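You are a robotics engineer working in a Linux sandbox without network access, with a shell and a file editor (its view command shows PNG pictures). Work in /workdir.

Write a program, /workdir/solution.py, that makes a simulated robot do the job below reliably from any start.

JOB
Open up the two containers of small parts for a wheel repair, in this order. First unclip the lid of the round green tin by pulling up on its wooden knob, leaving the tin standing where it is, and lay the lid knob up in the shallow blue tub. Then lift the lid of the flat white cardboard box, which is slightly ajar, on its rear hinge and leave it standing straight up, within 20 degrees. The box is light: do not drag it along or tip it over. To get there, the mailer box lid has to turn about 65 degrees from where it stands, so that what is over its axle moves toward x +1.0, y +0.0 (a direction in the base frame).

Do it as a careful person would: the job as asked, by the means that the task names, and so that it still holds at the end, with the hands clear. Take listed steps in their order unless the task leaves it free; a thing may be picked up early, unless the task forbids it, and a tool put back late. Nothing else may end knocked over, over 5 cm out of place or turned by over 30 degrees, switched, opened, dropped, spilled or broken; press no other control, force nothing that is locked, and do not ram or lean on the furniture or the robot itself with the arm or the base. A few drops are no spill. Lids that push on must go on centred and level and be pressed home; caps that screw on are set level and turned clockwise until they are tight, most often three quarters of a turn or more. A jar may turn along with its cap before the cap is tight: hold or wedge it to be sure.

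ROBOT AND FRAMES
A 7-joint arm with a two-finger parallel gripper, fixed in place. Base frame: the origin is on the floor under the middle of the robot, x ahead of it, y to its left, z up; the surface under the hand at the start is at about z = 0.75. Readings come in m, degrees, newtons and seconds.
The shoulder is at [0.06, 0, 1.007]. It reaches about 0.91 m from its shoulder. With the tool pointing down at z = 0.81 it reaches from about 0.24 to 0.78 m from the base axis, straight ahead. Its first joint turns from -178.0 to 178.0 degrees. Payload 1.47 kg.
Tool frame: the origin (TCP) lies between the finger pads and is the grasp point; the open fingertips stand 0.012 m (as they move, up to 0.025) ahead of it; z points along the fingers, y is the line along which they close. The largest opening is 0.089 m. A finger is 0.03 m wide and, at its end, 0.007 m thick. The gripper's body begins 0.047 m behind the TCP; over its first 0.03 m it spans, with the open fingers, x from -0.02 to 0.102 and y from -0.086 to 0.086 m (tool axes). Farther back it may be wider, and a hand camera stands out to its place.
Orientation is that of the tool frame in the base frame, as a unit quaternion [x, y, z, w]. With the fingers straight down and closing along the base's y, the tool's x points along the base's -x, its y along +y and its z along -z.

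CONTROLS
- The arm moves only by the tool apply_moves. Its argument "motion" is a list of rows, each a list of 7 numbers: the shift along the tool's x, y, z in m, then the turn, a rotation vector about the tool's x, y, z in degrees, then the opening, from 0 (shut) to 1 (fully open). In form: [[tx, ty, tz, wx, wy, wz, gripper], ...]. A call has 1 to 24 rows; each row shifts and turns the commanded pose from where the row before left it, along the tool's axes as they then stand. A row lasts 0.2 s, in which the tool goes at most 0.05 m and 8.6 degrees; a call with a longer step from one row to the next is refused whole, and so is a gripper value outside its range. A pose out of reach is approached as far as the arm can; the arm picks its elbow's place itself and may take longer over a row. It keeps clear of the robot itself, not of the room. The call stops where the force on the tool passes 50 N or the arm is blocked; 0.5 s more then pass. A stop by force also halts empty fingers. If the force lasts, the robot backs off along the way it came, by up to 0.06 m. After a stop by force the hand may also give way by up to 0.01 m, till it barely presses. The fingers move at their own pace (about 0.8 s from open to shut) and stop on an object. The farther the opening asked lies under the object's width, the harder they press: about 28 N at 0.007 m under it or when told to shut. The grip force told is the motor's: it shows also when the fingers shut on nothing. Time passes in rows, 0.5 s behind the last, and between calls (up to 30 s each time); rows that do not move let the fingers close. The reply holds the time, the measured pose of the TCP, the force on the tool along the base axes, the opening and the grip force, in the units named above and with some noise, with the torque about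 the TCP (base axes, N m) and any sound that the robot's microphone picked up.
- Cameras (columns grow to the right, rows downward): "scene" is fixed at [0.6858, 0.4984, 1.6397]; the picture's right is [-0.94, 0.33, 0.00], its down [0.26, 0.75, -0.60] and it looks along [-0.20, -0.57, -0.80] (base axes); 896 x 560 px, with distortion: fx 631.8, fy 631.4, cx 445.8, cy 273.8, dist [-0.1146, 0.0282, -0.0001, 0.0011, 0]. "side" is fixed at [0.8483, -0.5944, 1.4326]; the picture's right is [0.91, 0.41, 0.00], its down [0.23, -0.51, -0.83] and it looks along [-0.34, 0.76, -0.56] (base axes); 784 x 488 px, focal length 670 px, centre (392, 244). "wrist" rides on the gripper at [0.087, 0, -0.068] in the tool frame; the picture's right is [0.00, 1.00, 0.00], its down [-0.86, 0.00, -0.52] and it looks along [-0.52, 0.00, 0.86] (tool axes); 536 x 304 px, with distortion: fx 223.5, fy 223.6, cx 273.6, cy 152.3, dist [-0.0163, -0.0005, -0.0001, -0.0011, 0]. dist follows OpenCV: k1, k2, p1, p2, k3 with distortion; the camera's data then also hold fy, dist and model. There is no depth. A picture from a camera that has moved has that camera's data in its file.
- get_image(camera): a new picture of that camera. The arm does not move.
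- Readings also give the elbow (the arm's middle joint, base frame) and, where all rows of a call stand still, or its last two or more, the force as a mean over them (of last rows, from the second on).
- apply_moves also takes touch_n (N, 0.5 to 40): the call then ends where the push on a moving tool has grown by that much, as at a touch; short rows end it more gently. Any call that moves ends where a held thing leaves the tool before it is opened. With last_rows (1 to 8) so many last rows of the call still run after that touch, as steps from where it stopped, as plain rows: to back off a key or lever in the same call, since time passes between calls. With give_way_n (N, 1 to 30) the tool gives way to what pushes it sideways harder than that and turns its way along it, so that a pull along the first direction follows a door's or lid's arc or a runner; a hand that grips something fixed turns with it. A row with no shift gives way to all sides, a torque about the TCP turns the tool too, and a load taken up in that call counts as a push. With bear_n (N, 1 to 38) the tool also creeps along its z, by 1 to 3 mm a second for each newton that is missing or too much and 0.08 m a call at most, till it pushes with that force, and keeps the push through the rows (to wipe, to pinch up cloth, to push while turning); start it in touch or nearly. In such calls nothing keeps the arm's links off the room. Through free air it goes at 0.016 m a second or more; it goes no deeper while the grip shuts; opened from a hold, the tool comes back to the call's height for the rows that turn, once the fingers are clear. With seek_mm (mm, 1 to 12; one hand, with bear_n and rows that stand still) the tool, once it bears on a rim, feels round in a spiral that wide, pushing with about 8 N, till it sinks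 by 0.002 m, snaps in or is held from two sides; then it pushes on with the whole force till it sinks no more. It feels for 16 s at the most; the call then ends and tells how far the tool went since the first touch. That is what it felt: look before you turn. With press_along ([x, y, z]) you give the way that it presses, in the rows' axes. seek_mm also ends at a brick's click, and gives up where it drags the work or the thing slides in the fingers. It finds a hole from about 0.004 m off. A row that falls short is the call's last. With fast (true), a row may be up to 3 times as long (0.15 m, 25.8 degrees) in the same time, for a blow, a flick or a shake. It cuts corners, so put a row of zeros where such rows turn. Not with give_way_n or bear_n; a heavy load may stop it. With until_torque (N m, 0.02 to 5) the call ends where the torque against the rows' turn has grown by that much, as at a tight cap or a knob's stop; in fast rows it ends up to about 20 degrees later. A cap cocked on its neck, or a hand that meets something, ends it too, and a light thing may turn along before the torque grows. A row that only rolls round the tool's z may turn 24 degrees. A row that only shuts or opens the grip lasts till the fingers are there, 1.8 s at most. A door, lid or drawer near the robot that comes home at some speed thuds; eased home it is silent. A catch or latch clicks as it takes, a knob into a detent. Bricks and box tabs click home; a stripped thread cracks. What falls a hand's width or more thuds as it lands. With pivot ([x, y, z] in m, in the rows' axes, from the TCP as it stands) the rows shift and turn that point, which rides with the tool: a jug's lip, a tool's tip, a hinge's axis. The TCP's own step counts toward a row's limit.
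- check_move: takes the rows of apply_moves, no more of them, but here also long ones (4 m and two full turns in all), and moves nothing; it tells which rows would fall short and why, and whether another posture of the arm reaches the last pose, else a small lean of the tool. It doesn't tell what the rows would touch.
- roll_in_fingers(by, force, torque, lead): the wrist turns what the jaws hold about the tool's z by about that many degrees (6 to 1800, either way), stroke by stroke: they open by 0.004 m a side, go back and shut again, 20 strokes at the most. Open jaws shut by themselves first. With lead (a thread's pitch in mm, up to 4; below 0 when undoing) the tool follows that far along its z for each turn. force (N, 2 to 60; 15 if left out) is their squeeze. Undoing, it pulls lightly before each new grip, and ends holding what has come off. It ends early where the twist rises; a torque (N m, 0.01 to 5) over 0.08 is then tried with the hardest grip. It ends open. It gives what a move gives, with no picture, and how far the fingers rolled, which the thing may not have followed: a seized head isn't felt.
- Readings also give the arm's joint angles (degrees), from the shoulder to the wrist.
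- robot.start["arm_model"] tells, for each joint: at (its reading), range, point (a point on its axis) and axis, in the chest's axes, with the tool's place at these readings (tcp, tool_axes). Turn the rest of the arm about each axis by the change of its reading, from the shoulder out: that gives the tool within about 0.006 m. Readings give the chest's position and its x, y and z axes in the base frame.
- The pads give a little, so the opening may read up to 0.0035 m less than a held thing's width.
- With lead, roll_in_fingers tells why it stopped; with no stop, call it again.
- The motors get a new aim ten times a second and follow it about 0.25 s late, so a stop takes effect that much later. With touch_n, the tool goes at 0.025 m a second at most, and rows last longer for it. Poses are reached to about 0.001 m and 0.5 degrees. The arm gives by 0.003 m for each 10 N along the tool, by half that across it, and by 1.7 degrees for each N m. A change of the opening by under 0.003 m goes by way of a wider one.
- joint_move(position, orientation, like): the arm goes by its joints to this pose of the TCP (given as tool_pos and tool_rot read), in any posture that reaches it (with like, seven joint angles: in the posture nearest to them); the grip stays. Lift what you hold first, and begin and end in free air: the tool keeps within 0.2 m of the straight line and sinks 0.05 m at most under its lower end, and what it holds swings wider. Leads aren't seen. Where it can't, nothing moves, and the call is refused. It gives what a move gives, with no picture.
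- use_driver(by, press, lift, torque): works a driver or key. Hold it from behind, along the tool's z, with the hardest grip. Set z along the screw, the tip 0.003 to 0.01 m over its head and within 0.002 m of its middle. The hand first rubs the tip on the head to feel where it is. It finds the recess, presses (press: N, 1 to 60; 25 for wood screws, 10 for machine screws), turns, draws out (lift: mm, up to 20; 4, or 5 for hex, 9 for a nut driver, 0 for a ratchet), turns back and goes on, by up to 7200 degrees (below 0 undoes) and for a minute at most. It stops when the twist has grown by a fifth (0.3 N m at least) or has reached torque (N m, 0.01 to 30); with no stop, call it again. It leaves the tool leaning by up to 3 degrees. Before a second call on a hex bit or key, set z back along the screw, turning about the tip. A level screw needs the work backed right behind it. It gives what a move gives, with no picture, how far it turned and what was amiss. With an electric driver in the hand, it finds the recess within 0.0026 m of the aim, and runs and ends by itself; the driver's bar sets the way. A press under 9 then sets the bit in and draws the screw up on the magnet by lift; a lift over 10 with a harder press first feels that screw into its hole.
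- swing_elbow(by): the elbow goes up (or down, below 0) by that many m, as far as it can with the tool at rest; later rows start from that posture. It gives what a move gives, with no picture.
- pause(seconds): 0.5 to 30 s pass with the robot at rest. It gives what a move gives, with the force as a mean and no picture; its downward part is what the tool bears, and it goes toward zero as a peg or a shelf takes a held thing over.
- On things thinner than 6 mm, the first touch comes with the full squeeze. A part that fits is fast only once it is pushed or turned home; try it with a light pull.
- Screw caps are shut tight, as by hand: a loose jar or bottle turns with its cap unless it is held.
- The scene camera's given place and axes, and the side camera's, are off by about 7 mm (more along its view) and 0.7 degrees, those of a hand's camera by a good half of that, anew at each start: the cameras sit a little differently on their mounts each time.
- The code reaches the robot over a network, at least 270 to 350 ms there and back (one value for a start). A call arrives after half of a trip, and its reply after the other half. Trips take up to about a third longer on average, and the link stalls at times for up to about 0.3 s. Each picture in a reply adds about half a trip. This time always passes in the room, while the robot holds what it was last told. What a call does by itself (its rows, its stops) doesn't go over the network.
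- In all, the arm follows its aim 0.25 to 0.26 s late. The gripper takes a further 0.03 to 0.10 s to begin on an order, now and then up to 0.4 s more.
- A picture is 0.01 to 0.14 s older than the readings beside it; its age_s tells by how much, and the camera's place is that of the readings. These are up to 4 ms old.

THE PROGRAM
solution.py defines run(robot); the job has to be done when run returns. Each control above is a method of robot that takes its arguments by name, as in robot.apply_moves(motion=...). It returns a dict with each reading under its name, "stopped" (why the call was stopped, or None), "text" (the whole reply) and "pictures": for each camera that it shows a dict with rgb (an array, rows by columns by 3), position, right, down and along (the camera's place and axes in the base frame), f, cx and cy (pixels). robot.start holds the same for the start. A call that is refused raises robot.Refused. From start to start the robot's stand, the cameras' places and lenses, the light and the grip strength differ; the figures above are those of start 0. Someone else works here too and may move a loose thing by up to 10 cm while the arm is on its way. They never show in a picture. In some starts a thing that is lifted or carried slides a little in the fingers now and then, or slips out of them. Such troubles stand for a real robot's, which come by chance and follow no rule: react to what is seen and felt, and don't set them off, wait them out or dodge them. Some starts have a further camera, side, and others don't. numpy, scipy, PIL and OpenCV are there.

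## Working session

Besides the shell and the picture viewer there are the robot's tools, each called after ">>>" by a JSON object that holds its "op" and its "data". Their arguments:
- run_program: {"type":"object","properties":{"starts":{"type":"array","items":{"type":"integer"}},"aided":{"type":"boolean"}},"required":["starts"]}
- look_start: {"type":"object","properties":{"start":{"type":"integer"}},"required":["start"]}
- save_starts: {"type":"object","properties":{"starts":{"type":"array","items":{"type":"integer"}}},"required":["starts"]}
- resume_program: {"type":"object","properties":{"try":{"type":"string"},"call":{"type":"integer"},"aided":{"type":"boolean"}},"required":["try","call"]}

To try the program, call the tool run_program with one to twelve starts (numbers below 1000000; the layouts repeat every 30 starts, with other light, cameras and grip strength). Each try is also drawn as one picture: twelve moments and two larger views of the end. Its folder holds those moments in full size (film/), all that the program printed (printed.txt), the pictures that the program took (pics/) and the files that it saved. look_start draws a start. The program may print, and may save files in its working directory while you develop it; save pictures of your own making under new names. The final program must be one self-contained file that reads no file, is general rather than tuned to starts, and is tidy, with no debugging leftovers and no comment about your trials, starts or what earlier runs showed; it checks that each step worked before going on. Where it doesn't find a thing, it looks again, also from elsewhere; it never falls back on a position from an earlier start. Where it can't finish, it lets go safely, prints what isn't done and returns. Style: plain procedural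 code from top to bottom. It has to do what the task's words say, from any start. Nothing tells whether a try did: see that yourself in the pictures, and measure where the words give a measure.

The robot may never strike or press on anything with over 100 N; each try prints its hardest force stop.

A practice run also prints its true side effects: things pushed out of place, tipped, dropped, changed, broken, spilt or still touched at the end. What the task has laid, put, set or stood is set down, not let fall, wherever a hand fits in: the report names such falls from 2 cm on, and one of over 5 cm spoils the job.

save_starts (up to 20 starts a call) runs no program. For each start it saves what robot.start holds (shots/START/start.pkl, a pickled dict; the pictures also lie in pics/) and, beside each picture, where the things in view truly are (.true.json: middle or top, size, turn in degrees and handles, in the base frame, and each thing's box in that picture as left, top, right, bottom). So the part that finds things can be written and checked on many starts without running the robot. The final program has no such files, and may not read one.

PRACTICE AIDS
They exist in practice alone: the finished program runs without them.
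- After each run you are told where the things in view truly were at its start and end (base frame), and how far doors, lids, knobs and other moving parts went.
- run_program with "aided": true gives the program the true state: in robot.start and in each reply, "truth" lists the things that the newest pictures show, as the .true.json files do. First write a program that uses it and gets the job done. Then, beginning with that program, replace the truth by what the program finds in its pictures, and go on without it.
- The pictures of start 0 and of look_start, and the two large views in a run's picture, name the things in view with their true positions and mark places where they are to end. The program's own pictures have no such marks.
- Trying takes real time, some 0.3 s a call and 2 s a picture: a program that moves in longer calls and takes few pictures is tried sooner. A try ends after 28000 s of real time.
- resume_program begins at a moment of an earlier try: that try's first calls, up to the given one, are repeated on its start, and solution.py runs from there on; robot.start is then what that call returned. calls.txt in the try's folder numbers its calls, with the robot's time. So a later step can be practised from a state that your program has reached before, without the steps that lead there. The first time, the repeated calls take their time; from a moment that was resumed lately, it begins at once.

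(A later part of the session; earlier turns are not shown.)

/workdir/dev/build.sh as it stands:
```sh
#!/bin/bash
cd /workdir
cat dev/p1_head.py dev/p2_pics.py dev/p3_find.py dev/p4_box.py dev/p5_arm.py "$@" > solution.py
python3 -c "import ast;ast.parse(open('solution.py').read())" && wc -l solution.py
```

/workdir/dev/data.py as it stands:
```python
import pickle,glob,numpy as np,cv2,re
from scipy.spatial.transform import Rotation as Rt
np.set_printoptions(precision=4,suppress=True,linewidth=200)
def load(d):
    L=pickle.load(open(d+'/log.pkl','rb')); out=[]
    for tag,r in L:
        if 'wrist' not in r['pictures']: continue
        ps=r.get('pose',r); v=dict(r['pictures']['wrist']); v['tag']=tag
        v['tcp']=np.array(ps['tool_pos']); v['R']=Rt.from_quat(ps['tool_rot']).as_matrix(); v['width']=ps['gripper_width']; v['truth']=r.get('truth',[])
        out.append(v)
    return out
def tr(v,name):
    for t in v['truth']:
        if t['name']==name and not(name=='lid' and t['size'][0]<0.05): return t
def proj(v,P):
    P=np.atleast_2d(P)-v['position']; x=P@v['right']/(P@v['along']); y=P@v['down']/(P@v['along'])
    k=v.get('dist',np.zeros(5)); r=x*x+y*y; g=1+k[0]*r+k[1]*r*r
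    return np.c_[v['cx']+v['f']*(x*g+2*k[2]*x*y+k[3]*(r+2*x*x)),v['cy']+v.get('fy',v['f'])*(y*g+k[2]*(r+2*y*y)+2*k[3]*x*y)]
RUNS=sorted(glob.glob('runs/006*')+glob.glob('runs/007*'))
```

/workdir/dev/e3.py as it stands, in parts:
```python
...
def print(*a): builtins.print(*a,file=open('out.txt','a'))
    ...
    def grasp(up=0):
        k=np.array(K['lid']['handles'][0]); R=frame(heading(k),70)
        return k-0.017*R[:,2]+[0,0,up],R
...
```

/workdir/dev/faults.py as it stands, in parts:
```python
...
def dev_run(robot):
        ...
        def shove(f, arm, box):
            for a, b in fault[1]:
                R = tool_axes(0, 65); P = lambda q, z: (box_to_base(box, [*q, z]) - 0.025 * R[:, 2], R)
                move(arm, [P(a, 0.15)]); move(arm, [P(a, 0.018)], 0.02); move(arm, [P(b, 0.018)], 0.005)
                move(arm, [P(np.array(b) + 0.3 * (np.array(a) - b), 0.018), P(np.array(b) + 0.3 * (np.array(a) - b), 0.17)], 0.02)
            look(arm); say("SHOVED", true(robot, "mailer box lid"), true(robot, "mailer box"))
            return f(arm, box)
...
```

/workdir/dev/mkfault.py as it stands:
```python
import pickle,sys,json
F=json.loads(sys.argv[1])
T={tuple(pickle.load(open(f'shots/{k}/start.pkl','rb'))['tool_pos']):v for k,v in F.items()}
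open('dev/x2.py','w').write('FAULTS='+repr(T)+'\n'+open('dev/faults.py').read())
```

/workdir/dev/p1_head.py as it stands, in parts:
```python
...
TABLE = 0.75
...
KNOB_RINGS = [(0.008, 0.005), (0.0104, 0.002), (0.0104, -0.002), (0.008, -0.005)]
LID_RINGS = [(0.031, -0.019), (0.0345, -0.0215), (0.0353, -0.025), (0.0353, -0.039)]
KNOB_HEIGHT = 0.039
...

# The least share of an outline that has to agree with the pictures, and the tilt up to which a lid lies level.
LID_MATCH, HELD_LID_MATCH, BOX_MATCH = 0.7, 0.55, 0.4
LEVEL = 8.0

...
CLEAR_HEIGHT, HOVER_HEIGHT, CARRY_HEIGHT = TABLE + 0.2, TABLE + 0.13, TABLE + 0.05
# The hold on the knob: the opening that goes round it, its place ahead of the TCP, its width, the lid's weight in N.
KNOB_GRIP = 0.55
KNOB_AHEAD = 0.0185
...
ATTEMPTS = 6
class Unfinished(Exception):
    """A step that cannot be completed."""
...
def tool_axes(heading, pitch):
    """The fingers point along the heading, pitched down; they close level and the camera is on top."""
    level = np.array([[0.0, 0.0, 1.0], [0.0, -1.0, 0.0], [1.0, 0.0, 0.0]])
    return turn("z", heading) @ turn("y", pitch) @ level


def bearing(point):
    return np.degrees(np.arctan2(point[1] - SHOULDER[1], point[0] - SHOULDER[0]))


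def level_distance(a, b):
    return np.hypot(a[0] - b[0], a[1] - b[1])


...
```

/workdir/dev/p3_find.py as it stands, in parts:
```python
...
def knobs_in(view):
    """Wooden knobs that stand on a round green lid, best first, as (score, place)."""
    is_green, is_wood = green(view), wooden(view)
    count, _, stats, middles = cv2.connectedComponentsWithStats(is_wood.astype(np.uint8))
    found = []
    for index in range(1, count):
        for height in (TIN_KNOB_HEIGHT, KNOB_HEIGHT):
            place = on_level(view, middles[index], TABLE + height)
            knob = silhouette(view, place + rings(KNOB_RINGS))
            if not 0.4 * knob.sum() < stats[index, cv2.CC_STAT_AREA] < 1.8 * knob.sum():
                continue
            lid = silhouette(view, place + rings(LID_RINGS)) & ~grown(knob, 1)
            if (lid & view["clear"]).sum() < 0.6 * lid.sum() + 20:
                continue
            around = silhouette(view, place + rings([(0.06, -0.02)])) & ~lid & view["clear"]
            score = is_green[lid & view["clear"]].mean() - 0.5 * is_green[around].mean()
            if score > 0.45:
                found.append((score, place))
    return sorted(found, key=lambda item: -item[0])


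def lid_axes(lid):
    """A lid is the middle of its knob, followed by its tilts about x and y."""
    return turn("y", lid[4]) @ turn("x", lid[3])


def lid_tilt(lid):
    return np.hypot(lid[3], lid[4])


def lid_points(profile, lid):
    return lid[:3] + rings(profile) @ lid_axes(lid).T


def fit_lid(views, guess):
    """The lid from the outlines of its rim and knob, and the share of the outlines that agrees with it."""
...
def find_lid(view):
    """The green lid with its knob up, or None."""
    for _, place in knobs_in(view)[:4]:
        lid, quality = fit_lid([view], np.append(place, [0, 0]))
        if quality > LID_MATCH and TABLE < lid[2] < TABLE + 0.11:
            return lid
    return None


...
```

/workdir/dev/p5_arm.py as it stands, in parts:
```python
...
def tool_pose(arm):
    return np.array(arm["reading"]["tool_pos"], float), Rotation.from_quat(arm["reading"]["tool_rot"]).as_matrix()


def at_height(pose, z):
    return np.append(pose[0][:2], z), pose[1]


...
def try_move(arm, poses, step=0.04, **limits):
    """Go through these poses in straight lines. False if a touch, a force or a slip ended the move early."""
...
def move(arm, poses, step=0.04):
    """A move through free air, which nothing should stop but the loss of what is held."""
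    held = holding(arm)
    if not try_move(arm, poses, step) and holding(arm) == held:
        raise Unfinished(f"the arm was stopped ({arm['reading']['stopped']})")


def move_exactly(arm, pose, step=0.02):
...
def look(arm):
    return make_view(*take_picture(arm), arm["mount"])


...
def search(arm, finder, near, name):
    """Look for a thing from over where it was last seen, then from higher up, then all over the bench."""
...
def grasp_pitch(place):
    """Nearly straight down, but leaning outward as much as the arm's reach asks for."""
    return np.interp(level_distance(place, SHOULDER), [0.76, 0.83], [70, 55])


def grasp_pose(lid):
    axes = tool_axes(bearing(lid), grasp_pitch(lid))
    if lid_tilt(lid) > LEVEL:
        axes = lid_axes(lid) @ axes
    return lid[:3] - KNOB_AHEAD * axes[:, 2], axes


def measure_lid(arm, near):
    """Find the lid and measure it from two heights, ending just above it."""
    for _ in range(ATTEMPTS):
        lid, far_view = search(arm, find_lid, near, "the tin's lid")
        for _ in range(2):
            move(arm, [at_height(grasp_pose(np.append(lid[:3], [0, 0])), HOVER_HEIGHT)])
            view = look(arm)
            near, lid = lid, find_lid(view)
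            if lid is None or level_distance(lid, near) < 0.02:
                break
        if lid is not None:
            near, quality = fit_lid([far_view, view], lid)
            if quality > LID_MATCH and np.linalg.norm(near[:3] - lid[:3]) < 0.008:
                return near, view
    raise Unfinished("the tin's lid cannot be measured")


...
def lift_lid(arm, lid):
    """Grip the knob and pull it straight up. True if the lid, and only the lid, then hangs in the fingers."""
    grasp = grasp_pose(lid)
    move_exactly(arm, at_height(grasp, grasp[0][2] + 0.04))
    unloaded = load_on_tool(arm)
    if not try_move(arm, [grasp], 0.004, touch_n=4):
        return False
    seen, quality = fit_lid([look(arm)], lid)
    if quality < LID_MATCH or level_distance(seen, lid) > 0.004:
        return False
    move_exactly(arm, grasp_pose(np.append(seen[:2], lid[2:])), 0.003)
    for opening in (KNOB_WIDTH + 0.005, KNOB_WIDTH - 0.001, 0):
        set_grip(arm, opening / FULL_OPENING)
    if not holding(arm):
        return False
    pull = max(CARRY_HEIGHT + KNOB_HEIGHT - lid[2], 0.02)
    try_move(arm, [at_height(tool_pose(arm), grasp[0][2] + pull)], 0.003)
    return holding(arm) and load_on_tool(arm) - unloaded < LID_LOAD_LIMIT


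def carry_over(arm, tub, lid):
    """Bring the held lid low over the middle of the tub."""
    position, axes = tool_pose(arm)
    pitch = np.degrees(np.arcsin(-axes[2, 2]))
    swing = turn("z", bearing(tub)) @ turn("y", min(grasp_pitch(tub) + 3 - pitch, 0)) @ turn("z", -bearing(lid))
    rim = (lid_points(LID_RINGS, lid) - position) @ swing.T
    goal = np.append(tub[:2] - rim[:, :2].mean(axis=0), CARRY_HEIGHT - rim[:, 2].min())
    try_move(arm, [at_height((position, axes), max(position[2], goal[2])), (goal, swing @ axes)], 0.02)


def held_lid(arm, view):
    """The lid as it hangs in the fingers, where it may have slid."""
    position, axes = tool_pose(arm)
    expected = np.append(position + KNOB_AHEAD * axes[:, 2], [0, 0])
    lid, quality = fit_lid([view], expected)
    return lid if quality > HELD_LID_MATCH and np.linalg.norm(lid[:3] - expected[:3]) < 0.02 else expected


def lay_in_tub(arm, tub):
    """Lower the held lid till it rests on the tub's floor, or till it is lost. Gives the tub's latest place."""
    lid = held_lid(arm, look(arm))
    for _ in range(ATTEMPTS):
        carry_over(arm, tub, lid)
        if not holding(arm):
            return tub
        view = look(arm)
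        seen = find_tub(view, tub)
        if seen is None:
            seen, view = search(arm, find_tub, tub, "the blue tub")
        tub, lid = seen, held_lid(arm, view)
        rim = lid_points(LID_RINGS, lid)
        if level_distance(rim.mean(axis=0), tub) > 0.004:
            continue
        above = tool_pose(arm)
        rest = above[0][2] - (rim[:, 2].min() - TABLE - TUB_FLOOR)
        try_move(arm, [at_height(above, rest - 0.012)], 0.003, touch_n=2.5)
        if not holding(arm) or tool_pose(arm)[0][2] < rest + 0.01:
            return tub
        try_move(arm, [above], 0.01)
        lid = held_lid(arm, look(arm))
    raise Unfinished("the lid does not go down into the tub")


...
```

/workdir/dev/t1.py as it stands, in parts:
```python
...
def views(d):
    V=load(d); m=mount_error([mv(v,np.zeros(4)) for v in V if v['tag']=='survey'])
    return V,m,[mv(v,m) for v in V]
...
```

View /workdir/pics/m.png

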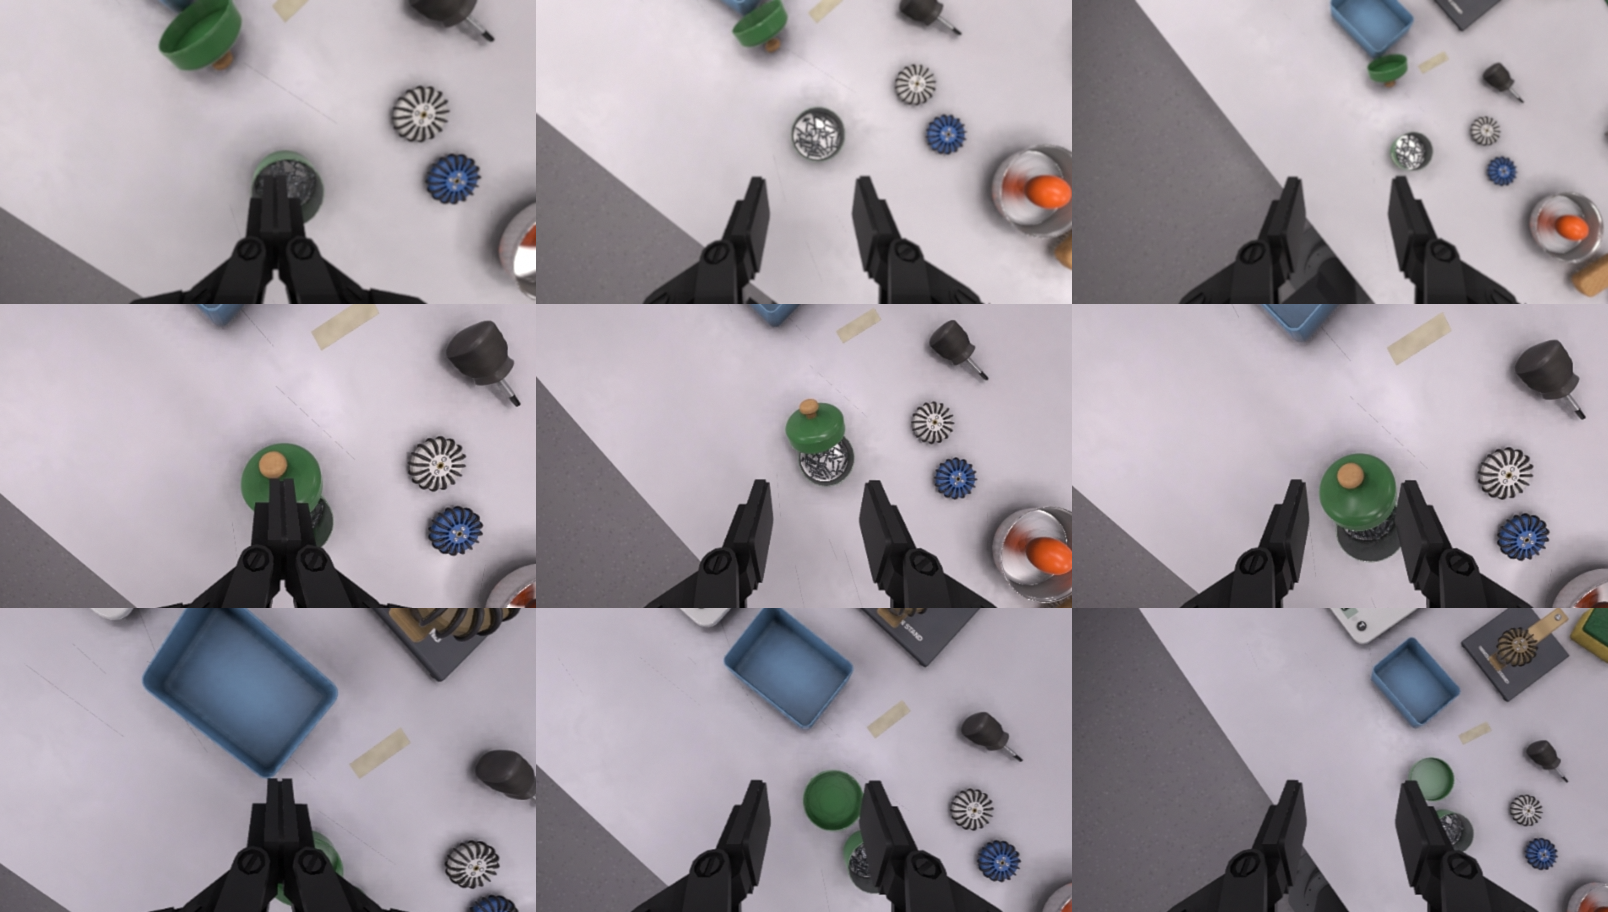

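```bash
cd /workdir; python3 - <<'E'
p='/workdir/dev/p1_head.py'; s=open(p).read()
s=s.replace('LID_RINGS = [(0.031, -0.019)','LID_RINGS = [(0.016, -0.0115), (0.024, -0.0145), (0.031, -0.019)')
s=s.replace('''and the tilt up to which a lid lies level.''','''and the tilts up to which a lid counts as level
# and up to which its knob can be gripped.''').replace('LEVEL = 8.0','LEVEL, STEEPEST = 8.0, 60.0')
s=s.replace('KNOB_GRIP = 0.55','KNOB_PITCH = 70.0\nKNOB_GRIP = 0.55')
open(p,'w').write(s)
p='/workdir/dev/p3_find.py'; s=open(p).read()
s=s.replace('if score > 0.45:','if score > 0.25:').replace('''TABLE < lid[2] < TABLE + 0.11:''','''TABLE + 0.025 < lid[2] < TABLE + 0.1 and lid_tilt(lid) < STEEPEST:''')
open(p,'w').write(s)
p='/workdir/dev/p5_arm.py'; s=open(p).read()
def swap(s,name,new):
    a=s.index('def '+name+'('); b=s.index('\n\n\n',a); return s[:a]+new.strip('\n')+s[b:]
s=s.replace('[0.76, 0.83], [70, 55])','[0.76, 0.83], [KNOB_PITCH, 55])')
s=swap(s,'measure_lid','''
def measure_lid(arm, near):
    """Find the lid and measure it from two heights, ending just above it."""
    for _ in range(ATTEMPTS):
        near, far_view = search(arm, find_lid, near, "the green lid with its knob up")
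        move(arm, [at_height(grasp_pose(np.append(near[:3], [0, 0])), HOVER_HEIGHT)])
        view = look(arm)
        lid, quality = fit_lid([view], near)
        if quality > LID_MATCH and level_distance(lid, near) < 0.006:
            return fit_lid([far_view, view], lid)[0], view
    raise Unfinished("the tin's lid cannot be measured")
''')
s=s.replace('''    move_exactly(arm, at_height(grasp, grasp[0][2] + 0.04))
''','''    move_exactly(arm, (grasp[0] + 0.04 * lid_axes(lid)[:, 2], grasp[1]))
''').replace('pull = max(CARRY_HEIGHT + KNOB_HEIGHT - lid[2], 0.02)','pull = max(CARRY_HEIGHT - lid_points(LID_RINGS, lid)[:, 2].min(), 0.02)')
s=swap(s,'carry_over','''
def carry_over(arm, tub, lid):
    """Bring the held lid low over the middle of the tub, as level as the arm's reach allows."""
    position, axes = tool_pose(arm)
    upward = lid_axes(lid)[:, 2] @ axes
    pitch = np.clip(np.degrees(np.arctan2(-upward[2], upward[0])), 55, grasp_pitch(tub))
    goal_axes = tool_axes(bearing(tub), pitch)
    rim = (lid_points(LID_RINGS[-1:], lid) - position) @ axes @ goal_axes.T
    goal = np.append(tub[:2] - rim[:, :2].mean(axis=0), CARRY_HEIGHT - rim[:, 2].min())
    try_move(arm, [at_height((position, axes), max(position[2], goal[2])), (goal, goal_axes)], 0.02)
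''')
s=s.replace('''    expected = np.append(position + KNOB_AHEAD * axes[:, 2], [0, 0])
''','''    upward = axes @ tool_axes(0, KNOB_PITCH)[2]
    tilts = np.degrees([-np.arcsin(upward[1]), np.arctan2(upward[0], upward[2])])
    expected = np.append(position + KNOB_AHEAD * axes[:, 2], tilts)
''').replace('''        rim = lid_points(LID_RINGS, lid)
        if level''','''        rim = lid_points(LID_RINGS[-1:], lid)
        if level''')
open(p,'w').write(s)
E
cat > dev/t9.py <<'E'
import os; os.environ['OMP_NUM_THREADS']='1'; os.environ['OPENBLAS_NUM_THREADS']='1'
exec(open('dev/t1.py').read().split("if __name__")[0])
cv2.setNumThreads(1)
def job(d):
    V,m,W=views(d); out=[]
    for i,w in enumerate(W):
        if w['tag'] in ('start','lay_in_tub','held','carry','set'): continue
        p=find_lid(w); t=tr(w,'lid')
        if p is not None:
            e=None if t is None else round(float(np.linalg.norm(p[:3]-t['handles'][0]))*1e3)
            if e is None or e>9: out.append((i,w['tag'],e,p.round(3).tolist()))
            elif t['tilt']>10: out.append((i,'tilt',t['tilt'],round(lid_tilt(p)),e))
    return d[-12:],out
from multiprocessing import Pool
for r in Pool(2).map(job,sorted(glob.glob('runs/008*')+glob.glob('runs/010*')+glob.glob('runs/015*'))): print(r[0],r[1][:6])
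E
time python3 dev/t9.py
```

```text
s/008_start6 [(2, 'survey', None, [0.401, 0.351, 0.819, -0.356, 0.711])]
s/008_start7 []
/010_start10 [(2, 'survey', None, [0.4, 0.353, 0.817, -0.66, 1.095])]
/010_start11 []
/010_start12 []
s/010_start9 []
015_start200 []
015_start201 [(2, 'survey', 19, [0.455, 0.29, 0.831, -3.1, 1.845])]
015_start202 [(10, 'tilt', 45, 44, 3), (11, 'tilt', 45, 45, 3), (12, 'tilt', 45, 45, 2), (13, 'tilt', 45, 45, 7), (14, 'tilt', 45, 45, 3), (15, 'tilt', 45, 45, 3)]
015_start203 []
015_start204 []
015_start205 []
real	0m5.386s
user	0m8.406s
sys	0m0.704s
```

```bash
cd /workdir; python3 dev/mkfault.py '{"202":["slip",0.2,0,0,"lidonly"],"206":["slip",0.8,0,0,"lidonly"],"207":["stale",[-0.07,0.07],[0.012,0.02],[0.07,0.07]],"208":["stale",[0.03,-0.095],[0.06,-0.06],[-0.03,-0.095]],"209":["shove",[[[-0.095,0.09],[-0.095,0.035]]],"boxonly"],"210":["shove",[[[-0.06,-0.09],[-0.06,0.0]],[[-0.1,-0.04],[-0.1,0.02]]],"boxonly"]}'; dev/build.sh dev/hook.py dev/x2.py
```

```text
909 solution.py
```

>>> {"op": "run_program", "data": {"starts": [202,206,207,208,209,210], "aided": true}}

```text
start 202: the program ran to its end; ended at 108 s after 63 calls; force stops 0; side effects: none; picture: runs/016_start202/film.png
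truly, at the start (base frame, m): screw tin middle [0.4, 0.35, 0.77], turned -90.0 degrees; mailer box lid middle [0.765, 0.081, 0.812], turned to 25.0 degrees (shut 0.0, open 170.0); orange ball middle [0.525, 0.08, 0.785], turned -90.0 degrees; parts dish middle [0.525, 0.08, 0.767], turned -90.0 degrees; wheel brush middle [0.52, -0.025, 0.767], turned -10.0 degrees; blue spare wheel middle [0.51, 0.215, 0.758], turned -90.0 degrees; red spare wheel middle [0.54, -0.11, 0.758], turned -90.0 degrees; white spare wheel middle [0.535, 0.29, 0.758], turned -90.0 degrees; lid middle [0.4, 0.35, 0.798], turned -90.0 degrees; wood offcut middle [0.653, -0.14, 0.751], turned -50.0 degrees; o-ring middle [0.742, 0.057, 0.753], turned -90.0 degrees
truly, at the end (base frame, m): screw tin middle [0.4, 0.349, 0.77], turned -90.0 degrees; mailer box lid middle [0.765, 0.081, 0.812], turned to 25.0 degrees (shut 0.0, open 170.0); brown spare wheel middle [0.61, 0.53, 0.857], turned -90.0 degrees; lid middle [0.504, 0.584, 0.776], turned -87.0 degrees; sponge tub middle [0.505, 0.585, 0.767], turned -86.0 degrees; stand arm middle [0.661, 0.53, 0.826], turned to 0.0 degrees (shut 0.0, open 90.0); bench scale tare button middle [0.494, 0.725, 0.769], slid to -0.0 (shut 0.0, open 0.002); spin stand middle [0.705, 0.53, 0.785], turned -90.0 degrees; bench scale middle [0.58, 0.78, 0.759], turned -90.0 degrees; stubby screwdriver middle [0.62, 0.33, 0.766], turned -80.0 degrees; white spare wheel middle [0.535, 0.29, 0.758], turned -90.0 degrees; lid middle [0.85, 0.66, 0.96], turned -90.0 degrees; water bottle middle [0.85, 0.66, 0.856], turned -90.0 degrees; blue spare wheel middle [0.51, 0.215, 0.758], turned -90.0 degrees; sponge middle [0.855, 0.455, 0.766]
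truly, parts that move: mailer box lid turns from 0 (shut) to 170 (open) degrees: 25 at the start, 25 to 25 on the way, 25 at the end; charger start button slides from 0 (shut) to 2 (open) mm: -0 at the start, -0 to -0 on the way, -0 at the end; stand arm turns from 0 (shut) to 90 (open) degrees: 0 at the start, 0 to 0 on the way, 0 at the end; bench scale tare button slides from 0 (shut) to 2 (open) mm: -0 at the start, -0 to -0 on the way, -0 at the end
Done: lay the tin's lid in the tub.
Done: stand the box's lid upright.

start 206: the program ran to its end; ended at 107 s after 61 calls; force stops 0; side effects: none; picture: runs/016_start206/film.png
truly, at the start (base frame, m): screw tin middle [0.4, 0.35, 0.77], turned -90.0 degrees; mailer box lid middle [0.765, 0.081, 0.812], turned to 25.0 degrees (shut 0.0, open 170.0); wheel brush middle [0.52, -0.025, 0.767], turned -10.0 degrees; red spare wheel middle [0.54, -0.11, 0.758], turned -90.0 degrees; orange ball middle [0.525, 0.08, 0.785], turned -90.0 degrees; parts dish middle [0.525, 0.08, 0.767], turned -90.0 degrees; spare battery pack middle [0.525, -0.265, 0.763], turned -66.0 degrees; wood offcut middle [0.653, -0.14, 0.751], turned -50.0 degrees; hex key middle [0.63, -0.22, 0.752], turned -85.0 degrees; wood offcut middle [0.631, -0.303, 0.751], turned -90.0 degrees; blue spare wheel middle [0.51, 0.215, 0.758], turned -90.0 degrees; o-ring middle [0.742, 0.057, 0.753], turned -90.0 degrees; pack charger middle [0.562, -0.4, 0.774], turned -90.0 degrees
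truly, at the end (base frame, m): screw tin middle [0.4, 0.349, 0.77], turned -90.0 degrees; mailer box lid middle [0.765, 0.081, 0.812], turned to 25.0 degrees (shut 0.0, open 170.0); brown spare wheel middle [0.61, 0.53, 0.857], turned -90.0 degrees; lid middle [0.504, 0.583, 0.776], turned -92.0 degrees; sponge tub middle [0.505, 0.585, 0.767], turned -86.0 degrees; stand arm middle [0.661, 0.53, 0.826], turned to 0.0 degrees (shut 0.0, open 90.0); bench scale tare button middle [0.494, 0.725, 0.769], slid to -0.0 (shut 0.0, open 0.002); spin stand middle [0.705, 0.53, 0.785], turned -90.0 degrees; bench scale middle [0.58, 0.78, 0.759], turned -90.0 degrees; stubby screwdriver middle [0.62, 0.33, 0.766], turned -80.0 degrees; lid middle [0.85, 0.66, 0.96], turned -90.0 degrees; white spare wheel middle [0.535, 0.29, 0.758], turned -90.0 degrees; water bottle middle [0.85, 0.66, 0.856], turned -90.0 degrees; blue spare wheel middle [0.51, 0.215, 0.758], turned -90.0 degrees; sponge middle [0.855, 0.455, 0.766]
truly, parts that move: mailer box lid turns from 0 (shut) to 170 (open) degrees: 25 at the start, 25 to 25 on the way, 25 at the end; charger start button slides from 0 (shut) to 2 (open) mm: -0 at the start, -0 to -0 on the way, -0 at the end; stand arm turns from 0 (shut) to 90 (open) degrees: 0 at the start, 0 to 0 on the way, 0 at the end; bench scale tare button slides from 0 (shut) to 2 (open) mm: -0 at the start, -0 to -0 on the way, -0 at the end; stand spindle turns from 0 (shut) to 360 (open) degrees: -0 at the start, -0 to -0 on the way, -0 at the end
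Done: lay the tin's lid in the tub.
Done: stand the box's lid upright.

start 207: the program ran to its end; ended at 170 s after 91 calls; force stops 0; side effects: none; picture: runs/016_start207/film.png
truly, at the start (base frame, m): screw tin middle [0.4, 0.3, 0.77], turned -90.0 degrees; mailer box lid middle [0.765, 0.031, 0.812], turned to 25.0 degrees (shut 0.0, open 170.0); lid middle [0.4, 0.3, 0.798], turned -90.0 degrees; brown spare wheel middle [0.61, 0.48, 0.857], turned -90.0 degrees; sponge tub middle [0.505, 0.535, 0.767], turned -86.0 degrees; white spare wheel middle [0.535, 0.24, 0.758], turned -90.0 degrees; stand arm middle [0.661, 0.48, 0.826], turned to 0.0 degrees (shut 0.0, open 90.0); stubby screwdriver middle [0.62, 0.28, 0.766], turned -80.0 degrees; blue spare wheel middle [0.51, 0.165, 0.758], turned -90.0 degrees
truly, at the end (base frame, m): screw tin middle [0.4, 0.3, 0.77], turned -90.0 degrees; mailer box lid middle [0.828, 0.031, 0.855], turned to 90.2 degrees (shut 0.0, open 170.0); orange ball middle [0.525, 0.03, 0.785], turned -90.0 degrees; parts dish middle [0.525, 0.03, 0.767], turned -90.0 degrees; wheel brush middle [0.52, -0.075, 0.767], turned -10.0 degrees; blue spare wheel middle [0.51, 0.165, 0.758], turned -90.0 degrees; o-ring middle [0.745, 0.007, 0.753], turned -90.0 degrees; o-ring middle [0.748, 0.06, 0.753], turned -90.0 degrees; o-ring middle [0.753, 0.032, 0.753], turned -90.0 degrees; mailer box middle [0.774, 0.031, 0.767], turned -90.0 degrees; red spare wheel middle [0.54, -0.16, 0.758], turned -90.0 degrees; o-ring middle [0.788, 0.05, 0.753], turned -90.0 degrees; o-ring middle [0.798, 0.015, 0.753], turned -90.0 degrees; white spare wheel middle [0.535, 0.24, 0.758], turned -90.0 degrees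; wood offcut middle [0.653, -0.19, 0.751], turned -50.0 degrees; stubby screwdriver middle [0.62, 0.28, 0.766], turned -80.0 degrees
truly, parts that move: mailer box lid turns from 0 (shut) to 170 (open) degrees: 25 at the start, 25 to 90.2 on the way, 90.2 at the end; stand arm turns from 0 (shut) to 90 (open) degrees: 0 at the start, 0 to 0 on the way, 0 at the end; charger start button slides from 0 (shut) to 2 (open) mm: -0 at the start, -0 to -0 on the way, -0 at the end; bench scale tare button slides from 0 (shut) to 2 (open) mm: -0 at the start, -0 to -0 on the way, -0 at the end
Done: lay the tin's lid in the tub.
Done: stand the box's lid upright.

start 208: the program ran to its end; ended at 160 s after 92 calls; force stops 0; side effects: none; picture: runs/016_start208/film.png
truly, at the start (base frame, m): screw tin middle [0.45, 0.3, 0.77], turned -90.0 degrees; mailer box lid middle [0.815, 0.031, 0.812], turned to 25.0 degrees (shut 0.0, open 170.0); orange ball middle [0.575, 0.03, 0.785], turned -90.0 degrees; wheel brush middle [0.57, -0.075, 0.767], turned -10.0 degrees; parts dish middle [0.575, 0.03, 0.767], turned -90.0 degrees; blue spare wheel middle [0.56, 0.165, 0.758], turned -90.0 degrees; lid middle [0.45, 0.3, 0.798], turned -90.0 degrees
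truly, at the end (base frame, m): screw tin middle [0.45, 0.299, 0.77], turned -90.0 degrees; mailer box lid middle [0.878, 0.031, 0.855], turned to 91.0 degrees (shut 0.0, open 170.0); orange ball middle [0.575, 0.03, 0.785], turned -90.0 degrees; parts dish middle [0.575, 0.03, 0.767], turned -90.0 degrees; wheel brush middle [0.57, -0.075, 0.767], turned -10.0 degrees; blue spare wheel middle [0.56, 0.165, 0.758], turned -90.0 degrees; o-ring middle [0.793, 0.007, 0.753], turned -90.0 degrees; o-ring middle [0.796, 0.06, 0.753], turned -90.0 degrees; o-ring middle [0.801, 0.032, 0.753], turned -90.0 degrees; mailer box middle [0.823, 0.031, 0.767], turned -90.0 degrees; red spare wheel middle [0.59, -0.16, 0.758], turned -90.0 degrees; o-ring middle [0.836, 0.05, 0.753], turned -90.0 degrees; o-ring middle [0.846, 0.015, 0.753], turned -90.0 degrees; white spare wheel middle [0.585, 0.24, 0.758], turned -90.0 degrees; wood offcut middle [0.703, -0.19, 0.751], turned -50.0 degrees; stubby screwdriver middle [0.67, 0.28, 0.766], turned -80.0 degrees
truly, parts that move: mailer box lid turns from 0 (shut) to 170 (open) degrees: 25 at the start, 25 to 91 on the way, 91 at the end; charger start button slides from 0 (shut) to 2 (open) mm: -0 at the start, -0 to -0 on the way, -0 at the end; stand arm turns from 0 (shut) to 90 (open) degrees: 0 at the start, 0 to 0 on the way, 0 at the end; bench scale tare button slides from 0 (shut) to 2 (open) mm: -0 at the start, -0 to -0 on the way, -0 at the end; stand spindle turns from 0 (shut) to 360 (open) degrees: -0 at the start, -0 to -0 on the way, -0 at the end
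Done: lay the tin's lid in the tub.
Done: stand the box's lid upright.

start 209: the program ran to its end; ended at 43 s after 22 calls; force stops 0; side effects: none; picture: runs/016_start209/film.png
truly, at the start (base frame, m): screw tin middle [0.4, 0.35, 0.77], turned -90.0 degrees; mailer box lid middle [0.765, 0.081, 0.812], turned to 25.0 degrees (shut 0.0, open 170.0); lid middle [0.4, 0.35, 0.798], turned -90.0 degrees; orange ball middle [0.525, 0.08, 0.785], turned -90.0 degrees; blue spare wheel middle [0.51, 0.215, 0.758], turned -90.0 degrees; parts dish middle [0.525, 0.08, 0.767], turned -90.0 degrees; white spare wheel middle [0.535, 0.29, 0.758], turned -90.0 degrees; wheel brush middle [0.52, -0.025, 0.767], turned -10.0 degrees
truly, at the end (base frame, m): screw tin middle [0.4, 0.35, 0.77], turned -90.0 degrees; mailer box lid middle [0.778, 0.051, 0.782], turned to -0.0 degrees (shut 0.0, open 170.0); orange ball middle [0.525, 0.08, 0.785], turned -90.0 degrees; parts dish middle [0.525, 0.08, 0.767], turned -90.0 degrees; wheel brush middle [0.52, -0.025, 0.767], turned -10.0 degrees; blue spare wheel middle [0.51, 0.215, 0.758], turned -90.0 degrees; mailer box middle [0.789, 0.052, 0.767], turned -83.0 degrees; red spare wheel middle [0.54, -0.11, 0.758], turned -90.0 degrees; o-ring middle [0.8, 0.072, 0.753], turned -83.0 degrees; white spare wheel middle [0.535, 0.29, 0.758], turned -90.0 degrees; wood offcut middle [0.653, -0.14, 0.751], turned -50.0 degrees; stubby screwdriver middle [0.62, 0.33, 0.766], turned -80.0 degrees; lid middle [0.4, 0.35, 0.798], turned -90.0 degrees; hex key middle [0.63, -0.22, 0.752], turned -85.0 degrees; spare battery pack middle [0.525, -0.265, 0.763], turned -66.0 degrees
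truly, parts that move: mailer box lid turns from 0 (shut) to 170 (open) degrees: 25 at the start, -0 to 25 on the way, -0 at the end; charger start button slides from 0 (shut) to 2 (open) mm: -0 at the start, -0 to -0 on the way, -0 at the end; stand arm turns from 0 (shut) to 90 (open) degrees: 0 at the start, 0 to 0 on the way, 0 at the end
Done: lay the tin's lid in the tub.
Not done: stand the box's lid upright. Reason: the fingers do not fit under the box's flap.

start 210: the program ran to its end; ended at 68 s after 34 calls; force stops 0; side effects: mailer was pushed out of place; picture: runs/016_start210/film.png
truly, at the start (base frame, m): screw tin middle [0.45, 0.25, 0.77], turned -90.0 degrees; mailer box lid middle [0.815, -0.019, 0.812], turned to 25.0 degrees (shut 0.0, open 170.0); wheel brush middle [0.57, -0.125, 0.767], turned -10.0 degrees; red spare wheel middle [0.59, -0.21, 0.758], turned -90.0 degrees; spare battery pack middle [0.575, -0.365, 0.763], turned -66.0 degrees; orange ball middle [0.575, -0.02, 0.785], turned -90.0 degrees; parts dish middle [0.575, -0.02, 0.767], turned -90.0 degrees; hex key middle [0.68, -0.32, 0.752], turned -85.0 degrees; wood offcut middle [0.703, -0.24, 0.751], turned -50.0 degrees; wood offcut middle [0.681, -0.403, 0.751], turned -90.0 degrees
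truly, at the end (base frame, m): screw tin middle [0.45, 0.25, 0.77], turned -90.0 degrees; mailer box lid middle [0.814, 0.068, 0.782], turned to -0.0 degrees (shut 0.0, open 170.0); orange ball middle [0.575, -0.02, 0.785], turned -90.0 degrees; blue spare wheel middle [0.56, 0.115, 0.758], turned -90.0 degrees; parts dish middle [0.575, -0.02, 0.767], turned -90.0 degrees; white spare wheel middle [0.585, 0.19, 0.758], turned -90.0 degrees; stubby screwdriver middle [0.67, 0.23, 0.766], turned -80.0 degrees; mailer box middle [0.825, 0.066, 0.767], turned -96.0 degrees; wheel brush middle [0.57, -0.125, 0.767], turned -10.0 degrees; lid middle [0.45, 0.25, 0.798], turned -90.0 degrees; brown spare wheel middle [0.66, 0.43, 0.857], turned -90.0 degrees; red spare wheel middle [0.59, -0.21, 0.758], turned -90.0 degrees; stand arm middle [0.711, 0.43, 0.826], turned to 0.0 degrees (shut 0.0, open 90.0); wood offcut middle [0.703, -0.24, 0.751], turned -50.0 degrees; spin stand middle [0.755, 0.43, 0.785], turned -90.0 degrees; sponge middle [0.905, 0.355, 0.766]
truly, parts that move: mailer box lid turns from 0 (shut) to 170 (open) degrees: 25 at the start, -0 to 25 on the way, -0 at the end; charger start button slides from 0 (shut) to 2 (open) mm: -0 at the start, -0 to -0 on the way, -0 at the end; stand arm turns from 0 (shut) to 90 (open) degrees: 0 at the start, 0 to 0 on the way, 0 at the end
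Done: lay the tin's lid in the tub.
Not done: stand the box's lid upright. Reason: the fingers do not fit under the box's flap.
```

```bash
cd /workdir; grep -h -E "SHOVED|DROPPED" runs/016*/out.txt | cut -c1-200
python3 - <<'E'
p='/workdir/dev/faults.py'; s=open(p).read()
s=s.replace("R = tool_axes(0, 65)","R = tool_axes(-45 * np.sign(a[1]), 40)").replace("0.018","0.016")
open(p,'w').write(s)
E
python3 dev/mkfault.py '{"209":["shove",[[[-0.1,0.09],[-0.1,0.025]]],"boxonly"],"210":["shove",[[[-0.06,-0.09],[-0.06,0.01]]],"boxonly"],"211":["shove",[[[-0.095,-0.09],[-0.095,-0.015]]],"boxonly"]}'; dev/build.sh dev/hook.py dev/x2.py
```

```text
DROPPED {'name': 'lid', 'centre': [0.413, 0.39, 0.791], 'size': [0.071, 0.071, 0.044], 'yaw': -72.0, 'tilt': 48, 'foot_top_z': [0.741, 0.841], 'handles': [[0.417, 0.403, 0.803]]}
DROPPED {'name': 'lid', 'centre': [0.462, 0.505, 0.788], 'size': [0.071, 0.071, 0.044], 'yaw': -84.0, 'tilt': 36, 'foot_top_z': [0.742, 0.835], 'handles': [[0.457, 0.496, 0.803]]}
SHOVED {'name': 'mailer box lid', 'centre': [0.778, 0.051, 0.782], 'handles': [[0.732, 0.048, 0.77]], 'moves': 'turns', 'axis': [-0.12, 0.99, 0.0], 'pivot': [0.846, 0.062, 0.786], 'now': -0.0, 'shut_o
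SHOVED {'name': 'mailer box lid', 'centre': [0.814, 0.068, 0.782], 'handles': [[0.768, 0.076, 0.77]], 'moves': 'turns', 'axis': [0.11, 0.99, 0.0], 'pivot': [0.883, 0.063, 0.786], 'now': -0.0, 'shut_op
909 solution.py
```

>>> {"op": "run_program", "data": {"starts": [209,210,211], "aided": true}}

```text
start 209: the program ran to its end; ended at 45 s after 22 calls; force stops 0; side effects: none; picture: runs/017_start209/film.png
truly, at the start (base frame, m): screw tin middle [0.4, 0.35, 0.77], turned -90.0 degrees; mailer box lid middle [0.765, 0.081, 0.812], turned to 25.0 degrees (shut 0.0, open 170.0); lid middle [0.4, 0.35, 0.798], turned -90.0 degrees; orange ball middle [0.525, 0.08, 0.785], turned -90.0 degrees; blue spare wheel middle [0.51, 0.215, 0.758], turned -90.0 degrees; parts dish middle [0.525, 0.08, 0.767], turned -90.0 degrees; white spare wheel middle [0.535, 0.29, 0.758], turned -90.0 degrees; wheel brush middle [0.52, -0.025, 0.767], turned -10.0 degrees
truly, at the end (base frame, m): screw tin middle [0.4, 0.35, 0.77], turned -90.0 degrees; mailer box lid middle [0.767, 0.045, 0.782], turned to -0.0 degrees (shut 0.0, open 170.0); orange ball middle [0.525, 0.08, 0.785], turned -90.0 degrees; parts dish middle [0.525, 0.08, 0.767], turned -90.0 degrees; wheel brush middle [0.52, -0.025, 0.767], turned -10.0 degrees; blue spare wheel middle [0.51, 0.215, 0.758], turned -90.0 degrees; mailer box middle [0.778, 0.047, 0.767], turned -79.0 degrees; red spare wheel middle [0.54, -0.11, 0.758], turned -90.0 degrees; o-ring middle [0.788, 0.068, 0.753], turned -79.0 degrees; white spare wheel middle [0.535, 0.29, 0.758], turned -90.0 degrees; wood offcut middle [0.653, -0.14, 0.751], turned -50.0 degrees; stubby screwdriver middle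 [0.62, 0.33, 0.766], turned -80.0 degrees; lid middle [0.4, 0.35, 0.798], turned -90.0 degrees; hex key middle [0.63, -0.22, 0.752], turned -85.0 degrees; spare battery pack middle [0.525, -0.265, 0.763], turned -66.0 degrees
truly, parts that move: mailer box lid turns from 0 (shut) to 170 (open) degrees: 25 at the start, -0 to 25 on the way, -0 at the end; charger start button slides from 0 (shut) to 2 (open) mm: -0 at the start, -0 to -0 on the way, -0 at the end; stand arm turns from 0 (shut) to 90 (open) degrees: 0 at the start, 0 to 0 on the way, 0 at the end
Done: lay the tin's lid in the tub.
Not done: stand the box's lid upright. Reason: the fingers do not fit under the box's flap.

start 210: the program ran to its end; ended at 61 s after 30 calls; force stops 0; side effects: mailer was pushed out of place; picture: runs/017_start210/film.png
truly, at the start (base frame, m): screw tin middle [0.45, 0.25, 0.77], turned -90.0 degrees; mailer box lid middle [0.815, -0.019, 0.812], turned to 25.0 degrees (shut 0.0, open 170.0); wheel brush middle [0.57, -0.125, 0.767], turned -10.0 degrees; red spare wheel middle [0.59, -0.21, 0.758], turned -90.0 degrees; spare battery pack middle [0.575, -0.365, 0.763], turned -66.0 degrees; orange ball middle [0.575, -0.02, 0.785], turned -90.0 degrees; parts dish middle [0.575, -0.02, 0.767], turned -90.0 degrees; hex key middle [0.68, -0.32, 0.752], turned -85.0 degrees; wood offcut middle [0.703, -0.24, 0.751], turned -50.0 degrees; wood offcut middle [0.681, -0.403, 0.751], turned -90.0 degrees
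truly, at the end (base frame, m): screw tin middle [0.45, 0.25, 0.77], turned -90.0 degrees; mailer box lid middle [0.807, 0.057, 0.782], turned to -0.0 degrees (shut 0.0, open 170.0); orange ball middle [0.575, -0.02, 0.785], turned -90.0 degrees; parts dish middle [0.575, -0.02, 0.767], turned -90.0 degrees; blue spare wheel middle [0.56, 0.115, 0.758], turned -90.0 degrees; white spare wheel middle [0.585, 0.19, 0.758], turned -90.0 degrees; wheel brush middle [0.57, -0.125, 0.767], turned -10.0 degrees; mailer box middle [0.818, 0.057, 0.767], turned -87.0 degrees; stubby screwdriver middle [0.67, 0.23, 0.766], turned -80.0 degrees; lid middle [0.45, 0.25, 0.798], turned -90.0 degrees; red spare wheel middle [0.59, -0.21, 0.758], turned -90.0 degrees; wood offcut middle [0.703, -0.24, 0.751], turned -50.0 degrees; brown spare wheel middle [0.66, 0.43, 0.857], turned -90.0 degrees; stand arm middle [0.711, 0.43, 0.826], turned to 0.0 degrees (shut 0.0, open 90.0); hex key middle [0.68, -0.32, 0.752], turned -85.0 degrees
truly, parts that move: mailer box lid turns from 0 (shut) to 170 (open) degrees: 25 at the start, -0 to 25 on the way, -0 at the end; charger start button slides from 0 (shut) to 2 (open) mm: -0 at the start, -0 to -0 on the way, -0 at the end; stand arm turns from 0 (shut) to 90 (open) degrees: 0 at the start, 0 to 0 on the way, 0 at the end
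Done: lay the tin's lid in the tub.
Not done: stand the box's lid upright. Reason: the fingers do not fit under the box's flap.

start 211: the program ran to its end; ended at 65 s after 32 calls; force stops 0; side effects: mailer was pushed out of place; picture: runs/017_start211/film.png
truly, at the start (base frame, m): screw tin middle [0.45, 0.3, 0.77], turned -90.0 degrees; mailer box lid middle [0.815, 0.031, 0.812], turned to 25.0 degrees (shut 0.0, open 170.0); wheel brush middle [0.57, -0.075, 0.767], turned -10.0 degrees; orange ball middle [0.575, 0.03, 0.785], turned -90.0 degrees; parts dish middle [0.575, 0.03, 0.767], turned -90.0 degrees; red spare wheel middle [0.59, -0.16, 0.758], turned -90.0 degrees; blue spare wheel middle [0.56, 0.165, 0.758], turned -90.0 degrees; spare battery pack middle [0.575, -0.315, 0.763], turned -66.0 degrees
truly, at the end (base frame, m): screw tin middle [0.45, 0.3, 0.77], turned -90.0 degrees; mailer box lid middle [0.821, 0.084, 0.782], turned to -0.0 degrees (shut 0.0, open 170.0); orange ball middle [0.575, 0.03, 0.785], turned -90.0 degrees; blue spare wheel middle [0.56, 0.165, 0.758], turned -90.0 degrees; parts dish middle [0.575, 0.03, 0.767], turned -90.0 degrees; white spare wheel middle [0.585, 0.24, 0.758], turned -90.0 degrees; stubby screwdriver middle [0.67, 0.28, 0.766], turned -80.0 degrees; mailer box middle [0.831, 0.082, 0.767], turned -103.0 degrees; wheel brush middle [0.57, -0.075, 0.767], turned -10.0 degrees; lid middle [0.45, 0.3, 0.798], turned -90.0 degrees; red spare wheel middle [0.59, -0.16, 0.758], turned -90.0 degrees; brown spare wheel middle [0.66, 0.48, 0.857], turned -90.0 degrees; wood offcut middle [0.703, -0.19, 0.751], turned -50.0 degrees; stand arm middle [0.711, 0.48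, 0.826], turned to 0.0 degrees (shut 0.0, open 90.0); sponge middle [0.905, 0.405, 0.766]; spin stand middle [0.755, 0.48, 0.785], turned -90.0 degrees
truly, parts that move: mailer box lid turns from 0 (shut) to 170 (open) degrees: 25 at the start, -0 to 25 on the way, -0 at the end; charger start button slides from 0 (shut) to 2 (open) mm: -0 at the start, -0 to -0 on the way, -0 at the end; stand arm turns from 0 (shut) to 90 (open) degrees: 0 at the start, 0 to 0 on the way, 0 at the end
Done: lay the tin's lid in the tub.
Not done: stand the box's lid upright. Reason: the fingers do not fit under the box's flap.
```

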